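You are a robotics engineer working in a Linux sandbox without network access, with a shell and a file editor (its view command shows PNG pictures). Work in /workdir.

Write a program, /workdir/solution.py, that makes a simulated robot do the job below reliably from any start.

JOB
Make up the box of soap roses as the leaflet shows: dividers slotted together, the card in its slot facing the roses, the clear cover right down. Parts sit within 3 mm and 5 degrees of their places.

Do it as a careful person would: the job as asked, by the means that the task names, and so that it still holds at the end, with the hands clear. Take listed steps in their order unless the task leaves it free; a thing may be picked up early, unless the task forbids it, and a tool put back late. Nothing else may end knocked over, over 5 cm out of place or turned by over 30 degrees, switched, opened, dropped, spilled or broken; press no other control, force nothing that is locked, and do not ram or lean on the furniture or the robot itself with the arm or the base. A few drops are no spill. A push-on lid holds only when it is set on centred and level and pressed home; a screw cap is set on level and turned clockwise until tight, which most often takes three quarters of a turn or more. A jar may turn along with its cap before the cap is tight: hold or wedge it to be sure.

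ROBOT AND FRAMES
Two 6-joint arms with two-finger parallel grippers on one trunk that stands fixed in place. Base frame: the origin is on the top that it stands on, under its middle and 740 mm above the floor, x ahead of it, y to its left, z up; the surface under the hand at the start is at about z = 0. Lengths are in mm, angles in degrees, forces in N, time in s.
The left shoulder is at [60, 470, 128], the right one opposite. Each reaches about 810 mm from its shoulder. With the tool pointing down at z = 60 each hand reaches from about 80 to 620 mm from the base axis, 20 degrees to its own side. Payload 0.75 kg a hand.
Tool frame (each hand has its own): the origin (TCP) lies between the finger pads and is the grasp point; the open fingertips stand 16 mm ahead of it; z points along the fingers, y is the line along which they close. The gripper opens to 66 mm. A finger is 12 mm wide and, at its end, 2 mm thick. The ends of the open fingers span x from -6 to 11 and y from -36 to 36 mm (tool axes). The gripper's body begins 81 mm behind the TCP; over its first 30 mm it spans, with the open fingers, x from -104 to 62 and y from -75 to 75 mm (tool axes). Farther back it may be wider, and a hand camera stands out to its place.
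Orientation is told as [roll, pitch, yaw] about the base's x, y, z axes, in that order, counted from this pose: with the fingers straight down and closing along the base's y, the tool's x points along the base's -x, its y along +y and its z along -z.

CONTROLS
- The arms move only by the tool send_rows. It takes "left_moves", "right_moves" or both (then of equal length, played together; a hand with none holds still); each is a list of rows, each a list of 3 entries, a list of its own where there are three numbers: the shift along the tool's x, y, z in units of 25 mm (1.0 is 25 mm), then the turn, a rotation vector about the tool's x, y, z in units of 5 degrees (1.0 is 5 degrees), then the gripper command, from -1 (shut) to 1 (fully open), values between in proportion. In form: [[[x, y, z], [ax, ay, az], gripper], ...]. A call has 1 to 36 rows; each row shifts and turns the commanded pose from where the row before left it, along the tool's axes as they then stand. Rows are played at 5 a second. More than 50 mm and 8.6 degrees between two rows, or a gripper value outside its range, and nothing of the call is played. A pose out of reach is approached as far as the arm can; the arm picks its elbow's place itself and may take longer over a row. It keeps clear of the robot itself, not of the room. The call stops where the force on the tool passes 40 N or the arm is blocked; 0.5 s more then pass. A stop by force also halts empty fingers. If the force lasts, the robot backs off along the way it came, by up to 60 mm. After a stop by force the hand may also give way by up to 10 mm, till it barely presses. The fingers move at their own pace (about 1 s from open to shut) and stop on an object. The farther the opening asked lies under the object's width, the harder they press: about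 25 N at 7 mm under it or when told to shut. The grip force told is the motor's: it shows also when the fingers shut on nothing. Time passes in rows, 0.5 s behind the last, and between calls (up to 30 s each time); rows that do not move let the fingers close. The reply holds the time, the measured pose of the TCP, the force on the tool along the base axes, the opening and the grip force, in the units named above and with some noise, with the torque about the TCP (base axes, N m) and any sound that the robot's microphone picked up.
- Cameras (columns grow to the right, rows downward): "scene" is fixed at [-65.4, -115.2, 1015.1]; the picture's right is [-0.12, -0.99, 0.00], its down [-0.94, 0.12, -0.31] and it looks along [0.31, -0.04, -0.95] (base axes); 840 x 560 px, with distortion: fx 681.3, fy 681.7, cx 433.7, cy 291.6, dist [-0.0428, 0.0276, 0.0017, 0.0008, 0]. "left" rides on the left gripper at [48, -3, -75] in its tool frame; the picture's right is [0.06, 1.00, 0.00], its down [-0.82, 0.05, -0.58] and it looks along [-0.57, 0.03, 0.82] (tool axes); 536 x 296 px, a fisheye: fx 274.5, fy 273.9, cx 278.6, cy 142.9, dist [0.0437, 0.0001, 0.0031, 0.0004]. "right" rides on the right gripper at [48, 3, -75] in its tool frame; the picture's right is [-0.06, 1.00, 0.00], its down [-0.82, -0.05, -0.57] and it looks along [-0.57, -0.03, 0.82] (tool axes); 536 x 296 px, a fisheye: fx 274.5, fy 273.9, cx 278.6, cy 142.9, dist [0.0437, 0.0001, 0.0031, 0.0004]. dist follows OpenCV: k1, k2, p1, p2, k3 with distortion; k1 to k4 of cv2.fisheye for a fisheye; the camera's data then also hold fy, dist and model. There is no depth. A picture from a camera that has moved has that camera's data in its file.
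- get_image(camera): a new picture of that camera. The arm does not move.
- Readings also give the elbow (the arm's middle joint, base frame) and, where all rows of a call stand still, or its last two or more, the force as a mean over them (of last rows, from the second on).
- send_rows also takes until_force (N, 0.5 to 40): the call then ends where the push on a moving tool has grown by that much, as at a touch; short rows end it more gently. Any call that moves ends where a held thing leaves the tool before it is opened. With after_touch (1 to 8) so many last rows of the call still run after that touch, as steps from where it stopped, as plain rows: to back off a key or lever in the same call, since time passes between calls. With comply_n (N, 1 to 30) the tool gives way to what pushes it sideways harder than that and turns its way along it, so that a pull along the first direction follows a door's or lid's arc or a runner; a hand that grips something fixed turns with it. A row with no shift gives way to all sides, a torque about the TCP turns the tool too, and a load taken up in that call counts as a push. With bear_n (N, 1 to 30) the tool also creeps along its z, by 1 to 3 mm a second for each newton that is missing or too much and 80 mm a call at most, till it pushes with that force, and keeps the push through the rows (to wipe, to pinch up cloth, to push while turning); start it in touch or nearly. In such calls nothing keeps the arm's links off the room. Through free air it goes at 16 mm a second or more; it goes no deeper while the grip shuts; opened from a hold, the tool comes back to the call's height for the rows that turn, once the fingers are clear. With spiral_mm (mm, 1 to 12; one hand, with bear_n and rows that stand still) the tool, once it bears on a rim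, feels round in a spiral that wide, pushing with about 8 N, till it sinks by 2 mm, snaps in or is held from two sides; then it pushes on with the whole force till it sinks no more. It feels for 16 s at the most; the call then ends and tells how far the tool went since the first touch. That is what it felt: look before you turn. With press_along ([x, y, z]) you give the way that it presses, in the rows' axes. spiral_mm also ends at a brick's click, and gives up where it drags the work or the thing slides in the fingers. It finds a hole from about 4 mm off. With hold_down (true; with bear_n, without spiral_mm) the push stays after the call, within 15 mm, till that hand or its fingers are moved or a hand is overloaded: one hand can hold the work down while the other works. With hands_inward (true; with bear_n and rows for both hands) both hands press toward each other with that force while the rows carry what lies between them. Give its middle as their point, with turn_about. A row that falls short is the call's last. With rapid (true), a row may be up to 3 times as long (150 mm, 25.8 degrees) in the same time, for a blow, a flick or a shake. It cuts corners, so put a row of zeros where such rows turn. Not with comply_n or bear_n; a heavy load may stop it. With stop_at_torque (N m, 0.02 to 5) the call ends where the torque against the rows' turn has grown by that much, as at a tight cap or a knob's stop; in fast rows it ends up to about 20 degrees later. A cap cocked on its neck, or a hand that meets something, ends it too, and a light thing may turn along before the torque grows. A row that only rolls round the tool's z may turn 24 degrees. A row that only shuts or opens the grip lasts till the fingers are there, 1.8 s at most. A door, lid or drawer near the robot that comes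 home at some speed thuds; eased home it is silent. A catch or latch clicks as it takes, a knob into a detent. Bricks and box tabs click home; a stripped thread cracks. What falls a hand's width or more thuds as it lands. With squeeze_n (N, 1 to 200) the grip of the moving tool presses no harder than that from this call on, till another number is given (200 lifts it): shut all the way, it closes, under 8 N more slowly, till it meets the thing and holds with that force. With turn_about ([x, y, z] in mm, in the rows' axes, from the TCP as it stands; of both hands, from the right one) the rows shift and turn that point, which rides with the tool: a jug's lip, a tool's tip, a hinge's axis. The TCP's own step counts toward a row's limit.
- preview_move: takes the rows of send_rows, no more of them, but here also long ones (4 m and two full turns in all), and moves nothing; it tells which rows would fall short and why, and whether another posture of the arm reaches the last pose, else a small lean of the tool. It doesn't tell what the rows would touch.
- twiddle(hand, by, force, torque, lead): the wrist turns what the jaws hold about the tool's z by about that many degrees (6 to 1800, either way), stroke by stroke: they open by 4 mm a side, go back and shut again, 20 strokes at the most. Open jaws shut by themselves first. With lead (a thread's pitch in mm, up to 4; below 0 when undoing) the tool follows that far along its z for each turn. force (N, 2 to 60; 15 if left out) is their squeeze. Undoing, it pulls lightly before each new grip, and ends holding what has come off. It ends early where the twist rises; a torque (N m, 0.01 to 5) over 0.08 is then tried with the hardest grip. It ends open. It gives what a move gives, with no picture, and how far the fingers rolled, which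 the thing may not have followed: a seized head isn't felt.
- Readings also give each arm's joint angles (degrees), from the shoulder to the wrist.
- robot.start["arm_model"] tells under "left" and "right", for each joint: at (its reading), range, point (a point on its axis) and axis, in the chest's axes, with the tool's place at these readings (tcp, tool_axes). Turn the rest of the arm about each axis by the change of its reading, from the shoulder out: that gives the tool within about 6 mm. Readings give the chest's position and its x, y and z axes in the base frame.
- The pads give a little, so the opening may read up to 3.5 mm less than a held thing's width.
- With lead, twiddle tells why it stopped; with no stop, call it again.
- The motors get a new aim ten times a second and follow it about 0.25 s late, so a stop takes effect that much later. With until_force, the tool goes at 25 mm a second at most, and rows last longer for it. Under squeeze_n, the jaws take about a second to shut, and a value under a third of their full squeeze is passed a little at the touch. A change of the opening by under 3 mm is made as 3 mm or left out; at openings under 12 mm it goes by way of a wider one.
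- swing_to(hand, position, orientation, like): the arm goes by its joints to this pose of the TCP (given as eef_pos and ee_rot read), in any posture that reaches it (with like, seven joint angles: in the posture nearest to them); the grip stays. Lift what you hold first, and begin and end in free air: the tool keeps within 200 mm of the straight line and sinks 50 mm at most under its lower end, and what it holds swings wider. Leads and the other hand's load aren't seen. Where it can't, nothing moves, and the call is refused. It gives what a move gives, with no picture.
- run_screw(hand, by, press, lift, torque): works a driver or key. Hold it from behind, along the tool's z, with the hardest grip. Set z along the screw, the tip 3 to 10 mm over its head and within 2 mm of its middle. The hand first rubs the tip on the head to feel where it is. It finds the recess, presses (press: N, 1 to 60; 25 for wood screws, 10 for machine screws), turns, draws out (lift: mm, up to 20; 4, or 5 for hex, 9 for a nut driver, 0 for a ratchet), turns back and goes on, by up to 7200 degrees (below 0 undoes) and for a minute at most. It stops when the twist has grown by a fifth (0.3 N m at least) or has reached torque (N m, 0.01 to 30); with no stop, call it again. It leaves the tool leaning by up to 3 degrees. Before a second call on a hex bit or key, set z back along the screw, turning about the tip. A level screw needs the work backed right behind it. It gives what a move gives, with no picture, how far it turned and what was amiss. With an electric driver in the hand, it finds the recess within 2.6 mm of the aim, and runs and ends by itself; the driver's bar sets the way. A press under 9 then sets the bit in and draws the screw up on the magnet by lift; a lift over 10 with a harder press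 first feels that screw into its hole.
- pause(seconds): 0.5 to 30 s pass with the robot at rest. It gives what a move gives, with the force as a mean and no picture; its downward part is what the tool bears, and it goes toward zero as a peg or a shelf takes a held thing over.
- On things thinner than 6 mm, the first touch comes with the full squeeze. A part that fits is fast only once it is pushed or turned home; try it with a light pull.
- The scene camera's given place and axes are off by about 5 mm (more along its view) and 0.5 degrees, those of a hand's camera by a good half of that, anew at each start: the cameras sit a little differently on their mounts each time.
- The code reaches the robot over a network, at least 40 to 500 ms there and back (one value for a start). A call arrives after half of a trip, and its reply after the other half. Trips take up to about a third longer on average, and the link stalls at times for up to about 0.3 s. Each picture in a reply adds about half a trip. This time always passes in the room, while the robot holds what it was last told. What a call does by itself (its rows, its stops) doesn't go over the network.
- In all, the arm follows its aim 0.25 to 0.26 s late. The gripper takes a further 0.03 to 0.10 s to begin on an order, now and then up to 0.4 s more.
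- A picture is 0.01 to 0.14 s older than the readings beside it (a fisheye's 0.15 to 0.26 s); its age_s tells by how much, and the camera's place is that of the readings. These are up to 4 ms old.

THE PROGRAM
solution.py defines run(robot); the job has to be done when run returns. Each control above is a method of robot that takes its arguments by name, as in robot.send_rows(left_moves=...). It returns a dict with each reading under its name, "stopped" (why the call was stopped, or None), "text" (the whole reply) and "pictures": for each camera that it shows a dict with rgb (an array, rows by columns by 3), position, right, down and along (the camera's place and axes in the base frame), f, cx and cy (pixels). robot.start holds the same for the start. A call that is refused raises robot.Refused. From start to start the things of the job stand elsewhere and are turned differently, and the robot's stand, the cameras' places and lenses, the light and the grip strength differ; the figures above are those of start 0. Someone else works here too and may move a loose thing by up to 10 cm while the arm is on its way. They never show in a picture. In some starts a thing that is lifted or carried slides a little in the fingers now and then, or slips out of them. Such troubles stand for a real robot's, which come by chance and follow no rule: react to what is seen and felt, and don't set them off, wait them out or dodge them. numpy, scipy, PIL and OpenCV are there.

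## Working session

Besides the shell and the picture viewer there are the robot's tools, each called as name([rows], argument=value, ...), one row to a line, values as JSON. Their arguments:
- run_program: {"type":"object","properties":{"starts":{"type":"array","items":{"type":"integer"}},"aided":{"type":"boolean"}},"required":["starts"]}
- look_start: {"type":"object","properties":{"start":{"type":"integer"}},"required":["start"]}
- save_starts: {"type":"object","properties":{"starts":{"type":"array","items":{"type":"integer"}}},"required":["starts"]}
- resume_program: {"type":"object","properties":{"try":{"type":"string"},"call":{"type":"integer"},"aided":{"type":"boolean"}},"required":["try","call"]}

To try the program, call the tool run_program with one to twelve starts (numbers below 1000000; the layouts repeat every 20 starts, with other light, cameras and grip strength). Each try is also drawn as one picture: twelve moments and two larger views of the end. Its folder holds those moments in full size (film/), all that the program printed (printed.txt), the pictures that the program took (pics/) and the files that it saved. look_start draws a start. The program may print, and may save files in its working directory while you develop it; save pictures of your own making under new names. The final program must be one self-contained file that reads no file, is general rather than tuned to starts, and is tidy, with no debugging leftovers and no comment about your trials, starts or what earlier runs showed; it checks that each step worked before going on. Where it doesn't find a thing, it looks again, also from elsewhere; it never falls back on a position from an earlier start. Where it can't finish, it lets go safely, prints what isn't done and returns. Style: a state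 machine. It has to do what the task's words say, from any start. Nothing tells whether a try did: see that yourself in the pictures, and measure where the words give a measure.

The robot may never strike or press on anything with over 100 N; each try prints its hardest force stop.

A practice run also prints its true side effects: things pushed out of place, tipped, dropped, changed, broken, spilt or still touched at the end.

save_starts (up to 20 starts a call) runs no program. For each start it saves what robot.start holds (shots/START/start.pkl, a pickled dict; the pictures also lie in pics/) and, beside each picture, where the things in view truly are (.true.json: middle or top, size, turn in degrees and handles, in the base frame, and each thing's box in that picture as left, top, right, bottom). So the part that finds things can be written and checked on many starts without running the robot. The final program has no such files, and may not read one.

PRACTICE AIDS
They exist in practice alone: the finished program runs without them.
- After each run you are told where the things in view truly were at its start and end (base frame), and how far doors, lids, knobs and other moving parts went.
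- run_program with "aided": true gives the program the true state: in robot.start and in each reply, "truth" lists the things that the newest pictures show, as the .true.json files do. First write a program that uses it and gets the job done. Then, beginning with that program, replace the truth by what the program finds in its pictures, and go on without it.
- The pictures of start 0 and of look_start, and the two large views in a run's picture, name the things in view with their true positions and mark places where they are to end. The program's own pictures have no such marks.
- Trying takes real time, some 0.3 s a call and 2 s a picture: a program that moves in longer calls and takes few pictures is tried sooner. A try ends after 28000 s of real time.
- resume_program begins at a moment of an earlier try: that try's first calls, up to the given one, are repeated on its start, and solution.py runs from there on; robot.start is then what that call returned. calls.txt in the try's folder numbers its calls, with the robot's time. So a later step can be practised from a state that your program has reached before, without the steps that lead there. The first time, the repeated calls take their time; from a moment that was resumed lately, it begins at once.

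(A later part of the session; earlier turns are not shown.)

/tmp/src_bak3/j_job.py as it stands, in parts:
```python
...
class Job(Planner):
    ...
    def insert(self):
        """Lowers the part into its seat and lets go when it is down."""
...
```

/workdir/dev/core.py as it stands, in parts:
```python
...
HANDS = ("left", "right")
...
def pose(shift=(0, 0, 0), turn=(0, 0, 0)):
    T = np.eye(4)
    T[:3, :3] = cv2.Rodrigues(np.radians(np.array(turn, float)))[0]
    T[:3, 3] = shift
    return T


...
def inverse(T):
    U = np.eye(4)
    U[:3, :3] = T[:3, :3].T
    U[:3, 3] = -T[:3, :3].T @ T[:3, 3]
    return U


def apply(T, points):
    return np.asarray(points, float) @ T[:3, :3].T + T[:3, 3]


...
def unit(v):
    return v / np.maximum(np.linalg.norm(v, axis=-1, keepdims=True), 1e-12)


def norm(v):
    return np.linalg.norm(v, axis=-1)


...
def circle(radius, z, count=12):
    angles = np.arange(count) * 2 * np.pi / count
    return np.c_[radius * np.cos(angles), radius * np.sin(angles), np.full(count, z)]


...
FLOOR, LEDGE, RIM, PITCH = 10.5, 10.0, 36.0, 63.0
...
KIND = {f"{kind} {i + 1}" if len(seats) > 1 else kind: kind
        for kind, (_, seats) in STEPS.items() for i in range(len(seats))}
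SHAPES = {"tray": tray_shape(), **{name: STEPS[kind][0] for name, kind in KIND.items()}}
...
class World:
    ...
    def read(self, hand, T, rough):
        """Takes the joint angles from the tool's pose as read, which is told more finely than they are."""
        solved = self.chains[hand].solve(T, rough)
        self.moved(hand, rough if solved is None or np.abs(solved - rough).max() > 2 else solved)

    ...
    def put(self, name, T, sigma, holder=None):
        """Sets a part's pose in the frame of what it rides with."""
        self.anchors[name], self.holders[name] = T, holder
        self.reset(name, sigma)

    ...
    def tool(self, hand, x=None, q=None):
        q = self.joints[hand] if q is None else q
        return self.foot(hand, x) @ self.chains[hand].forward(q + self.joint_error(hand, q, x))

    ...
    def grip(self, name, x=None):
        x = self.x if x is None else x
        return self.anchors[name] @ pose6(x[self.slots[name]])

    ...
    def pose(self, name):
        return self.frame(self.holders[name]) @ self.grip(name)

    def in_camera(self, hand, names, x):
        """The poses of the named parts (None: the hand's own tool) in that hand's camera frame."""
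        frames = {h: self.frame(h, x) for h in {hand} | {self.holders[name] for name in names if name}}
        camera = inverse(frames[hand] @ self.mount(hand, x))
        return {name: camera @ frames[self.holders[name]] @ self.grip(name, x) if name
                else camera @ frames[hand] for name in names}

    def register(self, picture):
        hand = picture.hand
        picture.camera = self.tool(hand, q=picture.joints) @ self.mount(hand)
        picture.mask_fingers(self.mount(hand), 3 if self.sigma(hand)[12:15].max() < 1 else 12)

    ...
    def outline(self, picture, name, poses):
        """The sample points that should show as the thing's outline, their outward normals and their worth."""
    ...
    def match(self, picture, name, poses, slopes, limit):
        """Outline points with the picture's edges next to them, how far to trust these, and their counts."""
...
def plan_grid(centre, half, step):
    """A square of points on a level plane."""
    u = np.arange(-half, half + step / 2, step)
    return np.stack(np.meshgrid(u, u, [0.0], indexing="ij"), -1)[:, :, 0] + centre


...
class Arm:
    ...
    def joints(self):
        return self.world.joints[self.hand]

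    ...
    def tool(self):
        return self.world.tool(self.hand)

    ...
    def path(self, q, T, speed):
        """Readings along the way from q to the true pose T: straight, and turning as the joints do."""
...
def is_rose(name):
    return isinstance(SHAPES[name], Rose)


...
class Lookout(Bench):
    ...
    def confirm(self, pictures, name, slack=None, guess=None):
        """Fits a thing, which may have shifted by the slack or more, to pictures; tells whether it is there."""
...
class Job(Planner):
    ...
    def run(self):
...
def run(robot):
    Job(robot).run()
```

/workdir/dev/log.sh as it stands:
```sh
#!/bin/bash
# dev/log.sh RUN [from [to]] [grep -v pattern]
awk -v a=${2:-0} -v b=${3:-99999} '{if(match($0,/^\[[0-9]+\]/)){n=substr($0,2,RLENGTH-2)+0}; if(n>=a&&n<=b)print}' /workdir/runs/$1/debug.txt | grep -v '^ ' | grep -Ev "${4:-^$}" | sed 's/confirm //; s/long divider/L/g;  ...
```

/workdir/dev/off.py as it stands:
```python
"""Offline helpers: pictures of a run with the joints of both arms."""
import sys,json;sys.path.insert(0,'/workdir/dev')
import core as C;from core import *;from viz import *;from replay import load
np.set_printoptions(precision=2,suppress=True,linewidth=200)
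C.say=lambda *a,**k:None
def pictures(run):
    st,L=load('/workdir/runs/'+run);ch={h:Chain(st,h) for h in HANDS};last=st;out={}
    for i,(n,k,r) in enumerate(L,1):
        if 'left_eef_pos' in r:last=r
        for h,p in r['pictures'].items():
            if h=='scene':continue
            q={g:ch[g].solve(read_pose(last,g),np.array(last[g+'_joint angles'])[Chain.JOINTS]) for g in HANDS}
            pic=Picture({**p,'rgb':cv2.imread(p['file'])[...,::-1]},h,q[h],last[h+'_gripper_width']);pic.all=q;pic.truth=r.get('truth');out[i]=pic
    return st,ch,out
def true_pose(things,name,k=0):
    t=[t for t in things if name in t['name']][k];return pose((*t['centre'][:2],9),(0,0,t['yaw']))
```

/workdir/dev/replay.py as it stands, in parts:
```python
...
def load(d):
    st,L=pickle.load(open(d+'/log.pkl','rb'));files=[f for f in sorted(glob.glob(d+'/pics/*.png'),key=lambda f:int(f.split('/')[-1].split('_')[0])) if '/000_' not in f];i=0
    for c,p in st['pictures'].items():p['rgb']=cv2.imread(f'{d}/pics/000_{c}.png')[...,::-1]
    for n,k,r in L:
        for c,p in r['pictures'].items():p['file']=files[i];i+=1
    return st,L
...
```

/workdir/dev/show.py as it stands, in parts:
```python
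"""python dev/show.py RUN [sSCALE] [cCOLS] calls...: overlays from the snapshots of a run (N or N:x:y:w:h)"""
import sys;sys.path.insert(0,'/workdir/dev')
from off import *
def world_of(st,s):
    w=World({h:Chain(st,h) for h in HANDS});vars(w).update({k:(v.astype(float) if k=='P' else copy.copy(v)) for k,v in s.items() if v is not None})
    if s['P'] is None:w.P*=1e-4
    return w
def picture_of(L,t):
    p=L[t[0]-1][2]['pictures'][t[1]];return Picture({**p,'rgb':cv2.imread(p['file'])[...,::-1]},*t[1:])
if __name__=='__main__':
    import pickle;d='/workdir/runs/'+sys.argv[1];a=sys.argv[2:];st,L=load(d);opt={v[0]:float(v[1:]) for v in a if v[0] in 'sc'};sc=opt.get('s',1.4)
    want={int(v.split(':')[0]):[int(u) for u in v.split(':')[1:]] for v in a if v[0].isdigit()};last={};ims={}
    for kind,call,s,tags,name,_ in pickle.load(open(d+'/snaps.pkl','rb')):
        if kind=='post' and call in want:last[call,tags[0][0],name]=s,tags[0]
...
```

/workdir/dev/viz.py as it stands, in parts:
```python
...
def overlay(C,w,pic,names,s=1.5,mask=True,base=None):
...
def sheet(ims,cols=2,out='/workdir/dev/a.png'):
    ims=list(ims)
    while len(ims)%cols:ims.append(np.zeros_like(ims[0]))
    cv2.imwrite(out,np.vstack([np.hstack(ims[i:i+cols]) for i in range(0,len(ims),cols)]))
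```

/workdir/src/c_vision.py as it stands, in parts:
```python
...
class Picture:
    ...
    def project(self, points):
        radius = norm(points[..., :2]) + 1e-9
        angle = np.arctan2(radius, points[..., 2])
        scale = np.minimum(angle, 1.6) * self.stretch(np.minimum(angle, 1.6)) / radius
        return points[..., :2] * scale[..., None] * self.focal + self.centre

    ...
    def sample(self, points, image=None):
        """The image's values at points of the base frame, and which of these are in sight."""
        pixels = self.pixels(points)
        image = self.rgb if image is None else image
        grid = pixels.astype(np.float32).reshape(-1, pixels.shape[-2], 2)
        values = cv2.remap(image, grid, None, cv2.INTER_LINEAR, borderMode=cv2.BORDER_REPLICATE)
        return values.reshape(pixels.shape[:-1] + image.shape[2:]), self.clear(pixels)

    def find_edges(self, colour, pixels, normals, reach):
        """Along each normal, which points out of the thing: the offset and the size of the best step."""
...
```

```bash
cd /workdir && export OMP_NUM_THREADS=1 OPENBLAS_NUM_THREADS=1 && cat > dev/t18.py <<'E'
"""re-runs the failed confirms of runs with the present code: python dev/t18.py [show] RUN[:call,call]..."""
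import sys;sys.path.insert(0,'/workdir/dev')
from show import *
import pickle
class Fake(Lookout):
    def __init__(s,w):s.world=w
ims=[];args=[a for a in sys.argv[1:] if a!='show']
for a in args:
    run,*calls=a.split(':');calls=[int(c) for c in calls[0].split(',')] if calls else None
    d='/workdir/runs/'+run;st,L=load(d)
    for kind,call,s,tags,name,sl in pickle.load(open(d+'/snaps.pkl','rb')):
        if kind!='pre' or (calls and call not in calls):continue
        w=world_of(st,s);ps=[picture_of(L,t) for t in tags];log=[]
        C.say=lambda *a,**k:log.append(' '.join(map(str,a[2:]))) if a[0]=='confirm' else None
        f=Fake(w);r=f.confirm(ps,name,sl)
        if name!='tray' or r is not None:print(run[9:],call,name,log)
        if 'show' in sys.argv:
            for t,p in zip(tags,ps):
                w.register(p);im=overlay(C,w,p,[name],1.0);cv2.putText(im,f'{run[9:]}:{t[0]}{t[1][0]} {name} {r}',(5,20),0,.6,(0,255,255),2);ims.append(im)
if ims:sheet(ims,3)
E
python dev/t18.py show 018_start14:158,162,209,588,591,608,619,622,629,647 018_start13:410 018_start1:468 018_start15:572
```

```text
14 158 long divider ['False 24/57 0/3 24/54', 'False 30/61 3/3 27/58 x4']
14 162 long divider ['False 31/61 3/3 28/58', 'False 41/98 3/3 38/95 x4']
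14 588 cover ['False 1/39 1/5 0/34', 'None 6/17 0/0 6/17 x4']
14 591 cover ['False 0/39 0/5 0/34', 'False 0/39 0/5 0/34 x4']
14 619 cover ['False 81/159 4/33 77/126', 'False 83/160 5/33 78/127 x4']
14 622 tray ['False 137/326 59/105 78/221', 'False 153/324 54/103 98/220 x4']
14 629 cover ['False 0/41 0/5 0/36', 'False 0/41 0/5 0/36 x4']
14 647 tray ['False 108/234 16/82 91/152', 'False 109/234 16/82 93/152 x4']
13 410 cover ['False 5/39 5/5 0/34']
1 468 cover ['False 89/129 11/46 78/83', 'False 88/130 10/47 78/83 x4']
```

View /workdir/dev/a.png

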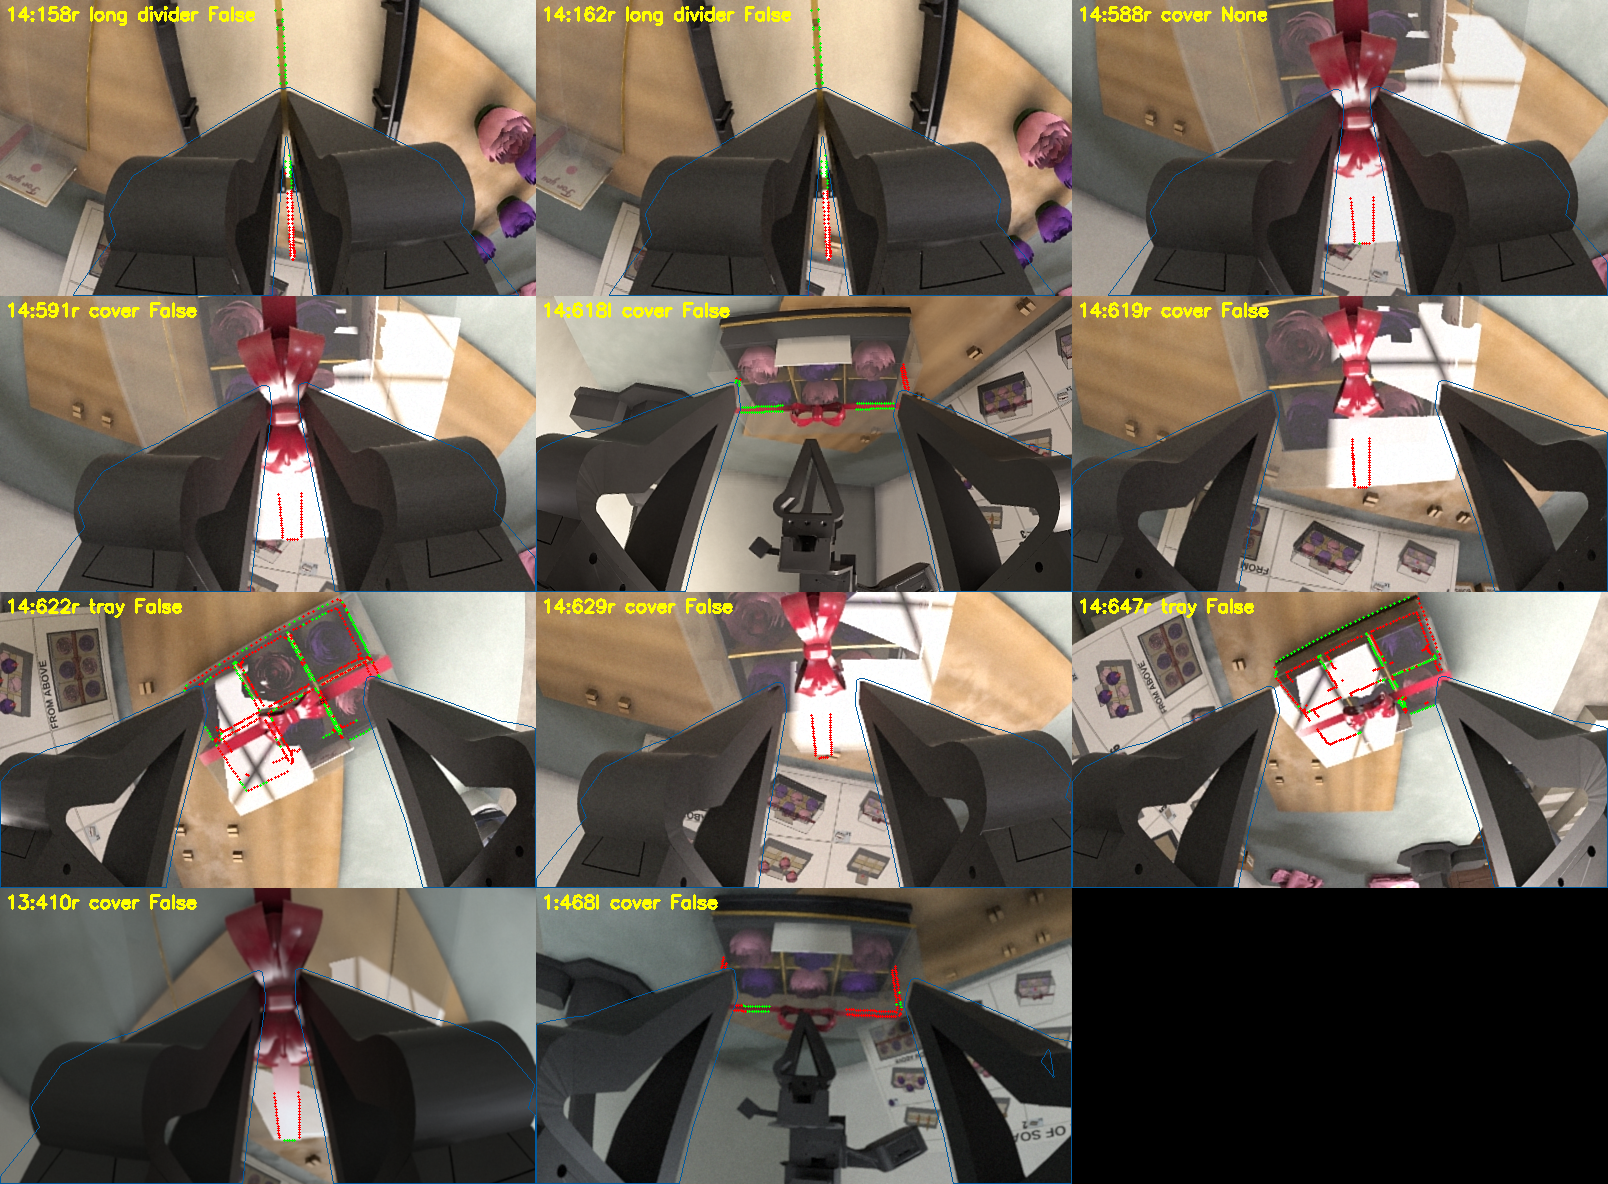

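```bash
cd /workdir && export OMP_NUM_THREADS=1 OPENBLAS_NUM_THREADS=1 && cat dev/t14.py; cat > dev/t19.py <<'E'
"""rose errors at check/review with calls"""
import sys,glob,re,numpy as np
np.set_printoptions(precision=1,suppress=True,linewidth=200)
for d in sorted(glob.glob(f'/workdir/runs/{sys.argv[1]}*')):
    for l in open(d+'/debug.txt').read().split('\n'):
        m=re.match(r'\[(\d+)\] (review) (\w+ rose \d) \[(.*?)\].*true \[(.*?)\]',l)
        if m:
            e=np.array(m[4].split(),float)[:2];t=np.array(m[5].split(),float)[:2];seat=np.array([63*np.round(e[0]/63),29 if e[1]>0 else -35])
            if np.hypot(*(e-t))>1.7 or np.hypot(*(t-seat))>2.3:print(d[-7:],m[1],m[3],seat,'est',e-seat,'true',t-seat)
E
python dev/t19.py 018; python - <<'E'
import pickle
st,L=pickle.load(open('/workdir/runs/018_start13/log.pkl','rb'))
for t in L[386][2]['truth']:
    if 'rose' in t['name'] or 'tray' in t['name']:print(t)
E
```

```text
import sys,glob,pickle;sys.path.insert(0,'/workdir/dev')
from off import *
D=[r for f in sorted(glob.glob('/tmp/roses_*.pkl')) for r in pickle.load(open(f,'rb'))]
def pic_of(r):
    p=Picture(dict(rgb=r['rgb'],f=r['f'][0],fy=r['f'][1],cx=r['c'][0],cy=r['c'][1],dist=r['dist']),'left',np.zeros(6),0);p.free=r['free'];p.camera=r['cam'];return p
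if __name__=='__main__':
    rows=[];ims=[]
    for k,r in enumerate(D):
        p=pic_of(r);S=SHAPES[r['name']];eye=p.camera[:3,3];pts,tan=S.samples(eye);px=p.pixels(pts);out=unit(pts-S.middle)
        n=unit(p.pixels(pts+.1*out)-px);sc=norm(p.pixels(pts+.1*out)-px)/.1
        off,st=p.find_edges(S.colour,px,n,sc*6);ok=(st>.3)&p.clear(px)&p.clear(px+n*sc[:,None]*4)
        for o,z in zip((off/sc)[ok],out[ok,2]):rows.append((S.colour=='pink',r['held'],z,o))
        if k%9==0 and len(ims)<24:
            g=plan_grid((0,0,0),32,.25)[...,:2];v=unit(S.middle-eye);a=unit(np.cross(v,p.camera[:3,1]));b=np.cross(v,a)
            im=p.sample(S.middle-g[...,:1]*b-g[...,1:]*a)[0][...,::-1];im=(255*(im/255)**.7).clip(0,255).astype(np.uint8).copy();ims.append(im)
            for z in (20,30,40):
                q=np.array([0,0,z])-eye;q=eye+q*((S.middle-eye)@v)/(q@v)-S.middle;cv2.circle(im,(int(128-q@a*4),int(128-q@b*4)),2,(0,255,0),-1)
    R=np.array(rows);sheet(ims,6)
    for pink in (1,0):
        for held in (0,1):
            s=R[(R[:,0]==pink)&(R[:,1]==held)];print('pink' if pink else 'purple','held' if held else 'free',' '.join(f'{z:.1f}:{np.median(s[m,3]):.1f}({m.sum()})' for z in np.arange(-.6,.91,.15) if (m:=abs(s[:,2]-z)<.075).sum()>15))
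start11 443 pink rose 2 [63. 29.] est [0.6 0.3] true [ 0.2 -1.5]
start12 463 purple rose 3 [-63. -35.] est [1.2 0.3] true [2.4 0.8]
start13 396 purple rose 2 [-0. 29.] est [-1.  -1.4] true [-2.1 -2.9]
start14 543 purple rose 1 [ 0. 29.] est [ 1.1 -0.2] true [ 2.  -2.1]
start14 575 pink rose 3 [63. 29.] est [0. 1.] true [-0.2 -0.7]
start14 575 purple rose 1 [ 0. 29.] est [ 1.4 -0.1] true [ 2.  -2.1]
start14 575 purple rose 3 [ 63. -35.] est [1.7 0.5] true [ 0.  -0.2]
start15 411 pink rose 3 [-63.  29.] est [1.6 0.4] true [ 1.4 -1.3]
start15 445 pink rose 1 [63. 29.] est [2.9 0.1] true [1.2 0.1]
start15 445 pink rose 3 [-63.  29.] est [2.2 0.2] true [ 1.4 -1.3]
start15 475 pink rose 3 [-63.  29.] est [2.6 0.2] true [ 1.4 -1.3]
start15 538 purple rose 3 [-63. -35.] est [-1.  -1.8] true [ 0.6 -1. ]
start17 439 pink rose 2 [-63.  29.] est [ 2.  -2.3] true [ 1.1 -2.6]
_start2 397 pink rose 1 [63. 29.] est [ 0.9 -0.9] true [ 2.3 -1.4]
_start2 397 purple rose 1 [-0. 29.] est [-1.1  1.2] true [0.7 1.1]
_start2 397 purple rose 3 [-63. -35.] est [-2.8 -1.5] true [-1.1 -1.6]
_start2 430 pink rose 1 [63. 29.] est [ 1. -1.] true [ 2.3 -1.4]
_start2 430 purple rose 3 [-63. -35.] est [-1.2 -0.9] true [ 0.6 -0.1]
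_start7 478 purple rose 3 [-63. -35.] est [0.7 0.7] true [1.8 2.1]
_start9 399 pink rose 3 [  0. -35.] est [1.4 1.3] true [1.8 1.9]
_start9 438 pink rose 3 [  0. -35.] est [1.7 1.4] true [1.8 1.9]
{'name': 'gift tray', 'centre': [294.0, -183.0, 27.0], 'size': [204.0, 148.0, 36.0], 'yaw': -88.0, 'tilt': 0, 'foot_top_z': [9.0, 45.0]}
{'name': 'pink soap rose', 'centre': [260.0, -184.0, 40.0], 'size': [46.0, 46.0, 41.0], 'yaw': 49.0, 'tilt': 0, 'foot_top_z': [19.0, 60.0]}
{'name': 'purple soap rose', 'centre': [261.0, -247.0, 39.0], 'size': [46.0, 46.0, 41.0], 'yaw': -48.0, 'tilt': 0, 'foot_top_z': [19.0, 60.0]}
{'name': 'pink soap rose', 'centre': [325.0, -245.0, 40.0], 'size': [46.0, 46.0, 41.0], 'yaw': 89.0, 'tilt': 0, 'foot_top_z': [19.0, 60.0]}
{'name': 'purple soap rose', 'centre': [320.0, -180.0, 44.0], 'size': [46.0, 46.0, 41.0], 'yaw': -41.0, 'tilt': 0, 'foot_top_z': [23.0, 64.0]}
{'name': 'pink soap rose', 'centre': [320.0, -119.0, 40.0], 'size': [46.0, 46.0, 41.0], 'yaw': -19.0, 'tilt': 0, 'foot_top_z': [19.0, 60.0]}
{'name': 'purple soap rose', 'centre': [255.0, -121.0, 39.0], 'size': [46.0, 46.0, 41.0], 'yaw': 119.0, 'tilt': 0, 'foot_top_z': [19.0, 60.0]}
{'name': 'soap rose board', 'centre': [356.0, -161.0, 9.0], 'size': [660.0, 270.0, 19.0], 'yaw': -88.0, 'tilt': 0, 'foot_top_z': [0.0, 19.0]}
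{'name': 'soap rose leaflet', 'centre': [622.0, -110.0, 133.0], 'size': [420.0, 193.0, 265.0], 'yaw': -89.0, 'tilt': 0, 'foot_top_z': [0.0, 265.0]}
```

```bash
cd /workdir && export OMP_NUM_THREADS=1 OPENBLAS_NUM_THREADS=1 && cat > dev/t20.py <<'E'
"""collects every rose sighting of runs: /tmp/rs_RUN.pkl"""
import sys;sys.path.insert(0,'/workdir/dev')
from show import *
import pickle
for run in sys.argv[1:]:
    d='/workdir/runs/'+run;st,L=load(d);last={}
    for kind,call,s,tags,name,_ in pickle.load(open(d+'/snaps.pkl','rb')):
        if kind=='post' and name in SHAPES and is_rose(name):last[tags[0][0],name]=s,tags[0],call
    out=[]
    for (k,name),(s,t,call) in last.items():
        w=world_of(st,s);p=picture_of(L,t);w.register(p);T=w.pose(name) if w.holders[name] not in HANDS else w.tool(w.holders[name],q=p.joints)@w.grip(name)
        tr=L[k-1][2].get('truth') or [];c=[x for x in tr if KIND[name].split()[0] in x['name']];tt=[x for x in tr if 'tray' in x['name']]
        if not c:continue
        c=min(c,key=lambda x:norm(np.array(x['centre'][:2])-T[:2,3]))
        if norm(np.array(c['centre'][:2])-T[:2,3])>15:continue
        out.append(dict(run=run,k=k,call=call,name=name,holder=w.holders[name],T=T,tray=w.pose('tray'),cam=p.camera,true=c,ttray=tt[0] if tt else None,tag=t,state=s))
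    pickle.dump(out,open(f'/tmp/rs_{run}.pkl','wb'));print(run,len(out))
E
(python dev/t20.py 018_start1 018_start11 018_start12 018_start13 018_start14 018_start15 & python dev/t20.py 018_start17 018_start2 018_start4 018_start6 018_start7 018_start9; wait) | tr '\n' ' '
cat > dev/t21.py <<'E'
import sys,glob,pickle;sys.path.insert(0,'/workdir/dev')
from show import *
import functools
D=[r for f in sorted(glob.glob('/tmp/rs_*.pkl')) for r in pickle.load(open(f,'rb'))]
@functools.cache
def loaded(run):return load('/workdir/runs/'+run)
def pic(r):
    st,L=loaded(r['run']);w=world_of(st,r['state']);p=picture_of(L,r['tag']);w.register(p);return w,p
def slant(r):
    v=r['cam'][:3,3]-apply(r['T'],(0,0,27));return np.degrees(np.arccos(unit(v)[2])),norm(v)
if __name__=='__main__':
    S=[r for r in D if r['holder'] not in HANDS and slant(r)[0]<14 and slant(r)[1]<215];print(len(D),len(S));ims=[]
    for col in ('pink','purple'):
      for r in [r for r in S if col in r['name']][:14]:
        w,p=pic(r);g=plan_grid((0,0,30),30,.27)*(1,1,1);T=pose(r['T'][:3,3],(0,0,r['true']['yaw']))
        im=p.sample(apply(T,g))[0][...,::-1];im=(255*(im/255)**.6).clip(0,255).astype(np.uint8).copy();cv2.circle(im,(111,111),1,(0,255,0),-1);cv2.putText(im,f"{r['run'][9:]}:{r['k']}",(2,12),0,.45,(0,255,255),1);ims.append(im)
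    sheet(ims,7)
E
python dev/t21.py
```

```text
018_start17 72 018_start2 72 018_start4 54 018_start6 51 018_start7 69 018_start9 72 018_start1 58 018_start11 61 018_start12 57 018_start13 51 018_start14 72 018_start15 126 815 128
```

View /workdir/dev/a.png

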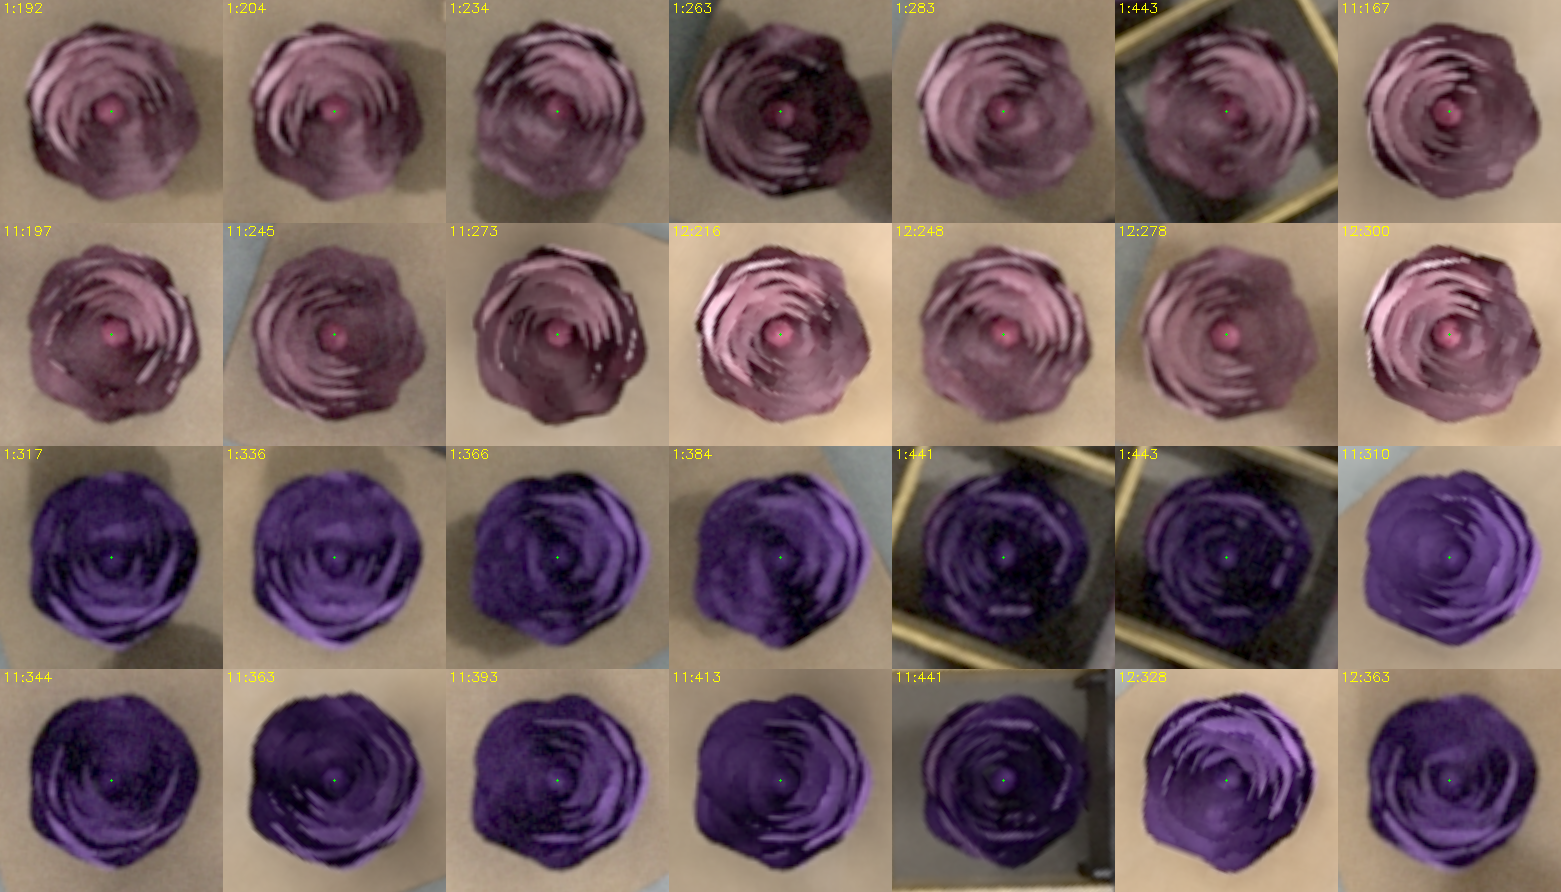

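```bash
cd /workdir && export OMP_NUM_THREADS=1 OPENBLAS_NUM_THREADS=1 && cat > dev/t22.py <<'E'
import sys;sys.path.insert(0,'/workdir/dev')
from t21 import *
rows=[]
for r in D:
    if r['holder']!='tray' or not r['ttray']:continue
    tt=pose((*r['ttray']['centre'][:2],9),(0,0,r['ttray']['yaw']));t=apply(inverse(tt),r['true']['centre'])[:2];e=(inverse(r['tray'])@r['T'])[:2,3]
    a=np.radians(r['true']['yaw']-r['ttray']['yaw']);R=np.array([[np.cos(a),np.sin(a)],[-np.sin(a),np.cos(a)]])
    v=(inverse(r['tray'])@r['cam'])[:2,3]-e;v=unit(v);sl,dist=slant(r)
    rows.append(('pink' in r['name'],*(e-t),*(R@(e-t)),(e-t)@v,sl,dist,*e,r['true']['centre'][2]))
R=np.array(rows);R=R[R[:,-1]<41.5]
for p in (1,0):
    s=R[R[:,0]==p];print('pink' if p else 'purple',len(s),'tray mean',s[:,1:3].mean(0),'sd',s[:,1:3].std(0),'own mean',s[:,3:5].mean(0),'sd',s[:,3:5].std(0),'toward cam',s[:,5].mean(),s[:,5].std())
    for x in (-63,0,63):
        for y in (29,-35):
            m=(abs(s[:,8]-x)<9)&(abs(s[:,9]-y)<9)
            if m.sum():print('  ',x,y,m.sum(),s[m,1:3].mean(0),s[m,1:3].std(0))
E
python dev/t22.py
```

```text
pink 177 tray mean [-0.01  0.08] sd [0.71 0.82] own mean [-0.27 -0.19] sd [0.67 0.79] toward cam -0.3989170627295446 0.663580864701688
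   -63 29 63 [-0.2   0.39] [0.63 0.79]
   0 -35 54 [-0.12 -0.63] [0.55 0.5 ]
   63 29 60 [0.3  0.39] [0.81 0.67]
purple 174 tray mean [-0.28 -0.1 ] sd [0.82 0.71] own mean [ 0.   -0.24] sd [0.85 0.69] toward cam -0.6415092958400463 0.6917598109013869
   -63 -35 63 [-0.88 -0.4 ] [0.53 0.49]
   0 29 54 [-0.21  0.5 ] [0.85 0.71]
   63 -35 57 [ 0.31 -0.34] [0.58 0.53]
```

```bash
cd /workdir && export OMP_NUM_THREADS=1 OPENBLAS_NUM_THREADS=1 && cat > dev/t23.py <<'E'
import sys;sys.path.insert(0,'/workdir/dev')
from t21 import *
rows=[]
for i,r in enumerate(D):
    if i%2!=int(sys.argv[1]) or not r['ttray'] or not r['holder']:continue
    tt=pose((*r['ttray']['centre'][:2],9),(0,0,r['ttray']['yaw']));t=apply(inverse(tt),r['true']['centre'])
    if norm(t[:2])>90:continue
    held=r['holder'] in HANDS;t[2]=t[2]-20.2 if held else FLOOR
    if not held and r['true']['centre'][2]>41.5:continue
    w,p=pic(r);name=r['name'];T=r['tray']@pose(t);w.joints[p.hand]=p.joints;w.put(name,inverse(w.pose('tray'))@T,np.zeros(6),'tray')
    poses=w.in_camera(p.hand,[None]+list(w.anchors),w.x);pts,n,_=w.outline(p,name,poses)
    if len(pts)<5:continue
    S=SHAPES[name];out=unit(pts-S.middle);px=p.project(apply(poses[name],pts));sc=norm(p.project(apply(poses[name],pts+.1*out))-px)/.1
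    off,st=p.find_edges(S.colour,px,n,sc*6);ok=st>.3;sl,dist=slant(r)
    for o,z in zip((off/sc)[ok],out[ok,2]):rows.append((S.colour=='pink',held,z,o,dist,i))
pickle.dump(np.array(rows),open(f'/tmp/sup{sys.argv[1]}.pkl','wb'))
E
python dev/t23.py 0 & python dev/t23.py 1; wait; cat > dev/t24.py <<'E'
import pickle,numpy as np
R=np.vstack([pickle.load(open(f'/tmp/sup{i}.pkl','rb')) for i in (0,1)])
for pink in (1,0):
    for label,m in (('held',R[:,1]==1),('near',(R[:,1]==0)&(R[:,4]<175)),('far',(R[:,1]==0)&(R[:,4]>=175))):
        s=R[(R[:,0]==pink)&m];print('pink' if pink else 'purple',label,len(set(s[:,5])),' '.join(f'{z:.1f}:{np.median(s[k,3]):.1f}~{np.std(s[k,3]):.1f}' for z in np.arange(-.6,.91,.1) if (k:=abs(s[:,2]-z)<.05).sum()>40))
E
python dev/t24.py
```

```text
pink held 87 -0.6:0.6~0.6 -0.5:0.1~0.6 -0.4:-0.1~0.7 -0.3:-0.5~0.7 -0.2:-0.5~0.9 -0.1:-0.1~1.0 -0.0:0.3~1.1 0.1:0.3~1.3 0.4:0.6~1.2 0.5:0.2~1.3 0.6:-0.5~1.0 0.7:-0.9~0.8 0.8:-2.3~1.1 0.9:-3.6~1.2
pink near 46 -0.2:0.0~1.0 -0.1:0.0~1.2 -0.0:0.4~1.1 0.1:0.6~1.1 0.2:0.9~1.1 0.3:0.9~1.5 0.4:1.0~1.7 0.5:0.7~1.4 0.6:-0.8~0.8 0.7:-1.2~0.6
pink far 131 -0.2:0.4~1.1 -0.1:0.2~1.3 -0.0:-0.1~1.1 0.1:0.4~1.3 0.2:1.0~1.2 0.3:1.4~1.5 0.4:1.8~1.2
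purple held 84 -0.6:0.2~0.6 -0.5:0.2~0.6 -0.4:-0.2~0.6 -0.3:-0.4~0.7 -0.2:-0.6~0.8 -0.1:-0.6~0.9 -0.0:-0.5~1.0 0.1:-0.0~1.0 0.4:-0.3~1.4 0.5:-0.5~0.9 0.6:-0.7~0.9 0.7:-1.1~1.0 0.8:-1.9~1.0 0.9:-4.0~1.2
purple near 44 -0.3:-0.3~1.0 -0.2:-0.2~1.0 -0.1:-0.6~1.2 -0.0:-0.4~1.3 0.1:-0.0~1.4 0.2:0.0~1.1 0.3:0.1~1.1 0.4:0.0~1.1 0.5:-0.1~1.0 0.6:-0.7~0.8 0.7:-0.9~0.9
purple far 130 -0.2:-0.9~1.4 -0.1:-0.8~1.2 -0.0:-0.9~1.3 0.1:-0.7~1.4 0.2:-0.2~1.2 0.3:0.4~1.2 0.4:0.3~1.3
```

```bash
cd /workdir && export OMP_NUM_THREADS=1 OPENBLAS_NUM_THREADS=1 && dev/log.sh 018_start13 360 400; python dev/show.py 018_start13 s1.5 c2 396 387 380
```

```text
[360] down 0 [-0.4 0.1 -0.1]
[360] release V1 [-63.1 -35.4 30.9] 44.9 r0.0 p0.0 true [-63.3 -36.8 34. ] 26 t1
[363] == check
[365] tray True 122/152 34/40 87/112
[365] V1 True 52/55 25/27 27/28
[365] sight V1 [-63.2 -36.5 31. ] 0.0 r0.0 p0.0 true [-63.3 -36.8 30. ] 27 t0
[365] misfit V1 1.48
[365] == choose
[365] plan 5.93 V2 [0. 29.] right [0. 0. 22. 0. -24. 0.] True
[365] == pick
[368] V2 True 53/60 33/33 20/27
[370] V2 True 45/45 26/26 19/19
[370] before grip V2 [-312.2 39.1 20.1] 88.2 r-0.1 p-0.0 true [-309.8 38.8 20. ] -30 t0
[374] down 9 [0.6 -0.8 -0.7]
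[375] down 0 [-0.4 -0.9 1.3]
[375] at grip [-0.43 -0.93 1.34 0.14 -0.15 0.16]
[376] shut 44.8 [-0.4 -0.53 0.69 0.2 0.13 0.08]
[378] V2 True 41/46 19/22 22/24
[378] lifted V2 [-313.3 39.5 48.5] -31.8 r0.2 p-0.3 true [-310.8 38.9 49. ] -30 t0
[378] == carry
[380] tray True 63/79 15/15 48/64
[380] V2 True 40/46 18/22 22/24
[380] sight V2 [-1.2 27.1 84.5] 45.4 r0.8 p0.6 true [-3.1 25.1 88. ] 47 t1
[380] == line_up
[382] tray True 74/86 15/15 59/72
[382] V2 True 41/46 18/22 23/24
[382] sight V2 [0.6 28.3 68.4] 44.8 r0.2 p0.3 true [-1.1 26.1 73. ] 47 t0
[383] down 31 [-0.1 -0.3 -0.1]
[383] == set_in
[384] down 22 [0.4 -0.9 0.8]
[385] down 13 [-0.1 0.1 0. ]
[386] down 5 [-0.4 0.4 0.5]
[387] down 0 [-0.8 -0.2 -0.7]
[387] release V2 [0.2 28.2 30.3] 45.3 r0.3 p0.1 true [-2.1 26.1 35. ] 47 t0
[390] == check
[392] tray True 78/94 17/17 61/76
[392] V2 True 36/37 17/18 19/19
[392] sight V2 [-1.1 27.7 31. ] 0.0 r-0.0 p-0.0 true [-2.1 26.1 30. ] 47 t0
[392] misfit V2 1.69
[392] == review
[394] tray True 313/384 60/75 253/310
[396] tray True 249/318 52/69 196/249
[396] P1 True 81/96 33/45 48/51
[396] review P1 [63.4 29.9 31. ] 0.0 r0.0 p0.0 true [63. 28.8 31. ] -3 t0
[396] misfit P1 1.02
[396] P2 True 115/120 60/60 55/60
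[396] review P2 [1.2 -34.4 31. ] 0.0 r-0.0 p-0.0 true [-0.2 -34. 31. ] -43 t0
[396] misfit P2 1.37
[396] P3 True 95/100 47/52 48/48
[396] review P3 [-62.7 28.5 31. ] 0.0 r-0.0 p-0.0 true [-63.1 28.2 31. ] 69 t0
[396] misfit P3 0.61
[396] V1 True 76/86 40/45 36/41
[396] review V1 [-63.6 -37. 31. ] 0.0 r0.0 p0.0 true [-63.3 -36.8 30. ] 27 t0
[396] misfit V1 2.09
[396] V2 True 117/120 59/60 58/60
[396] review V2 [-1. 27.6 31. ] 0.0 r0.0 p0.0 true [-2.1 26.1 30. ] 47 t0
[396] misfit V2 1.69
[396] V3 True 85/91 40/45 45/46
[396] review V3 [64. -35. 31.] 0.0 r0.0 p0.0 true [62.8 -35.2 30. ] 40 t0
[396] misfit V3 1.02
[396] == choose
[396] plan 0.0 cover [0. 0.] right [0. 0. 71.8 0. 0. 0. ] True
[396] == pick
[398] cover True 135/154 41/49 94/105
[400] cover True 37/45 5/5 32/40
[400] before grip cover [289. 14.8 44.9] -37.2 r0.7 p1.0 true [289.7 14.9 43. ] -37 t0
```

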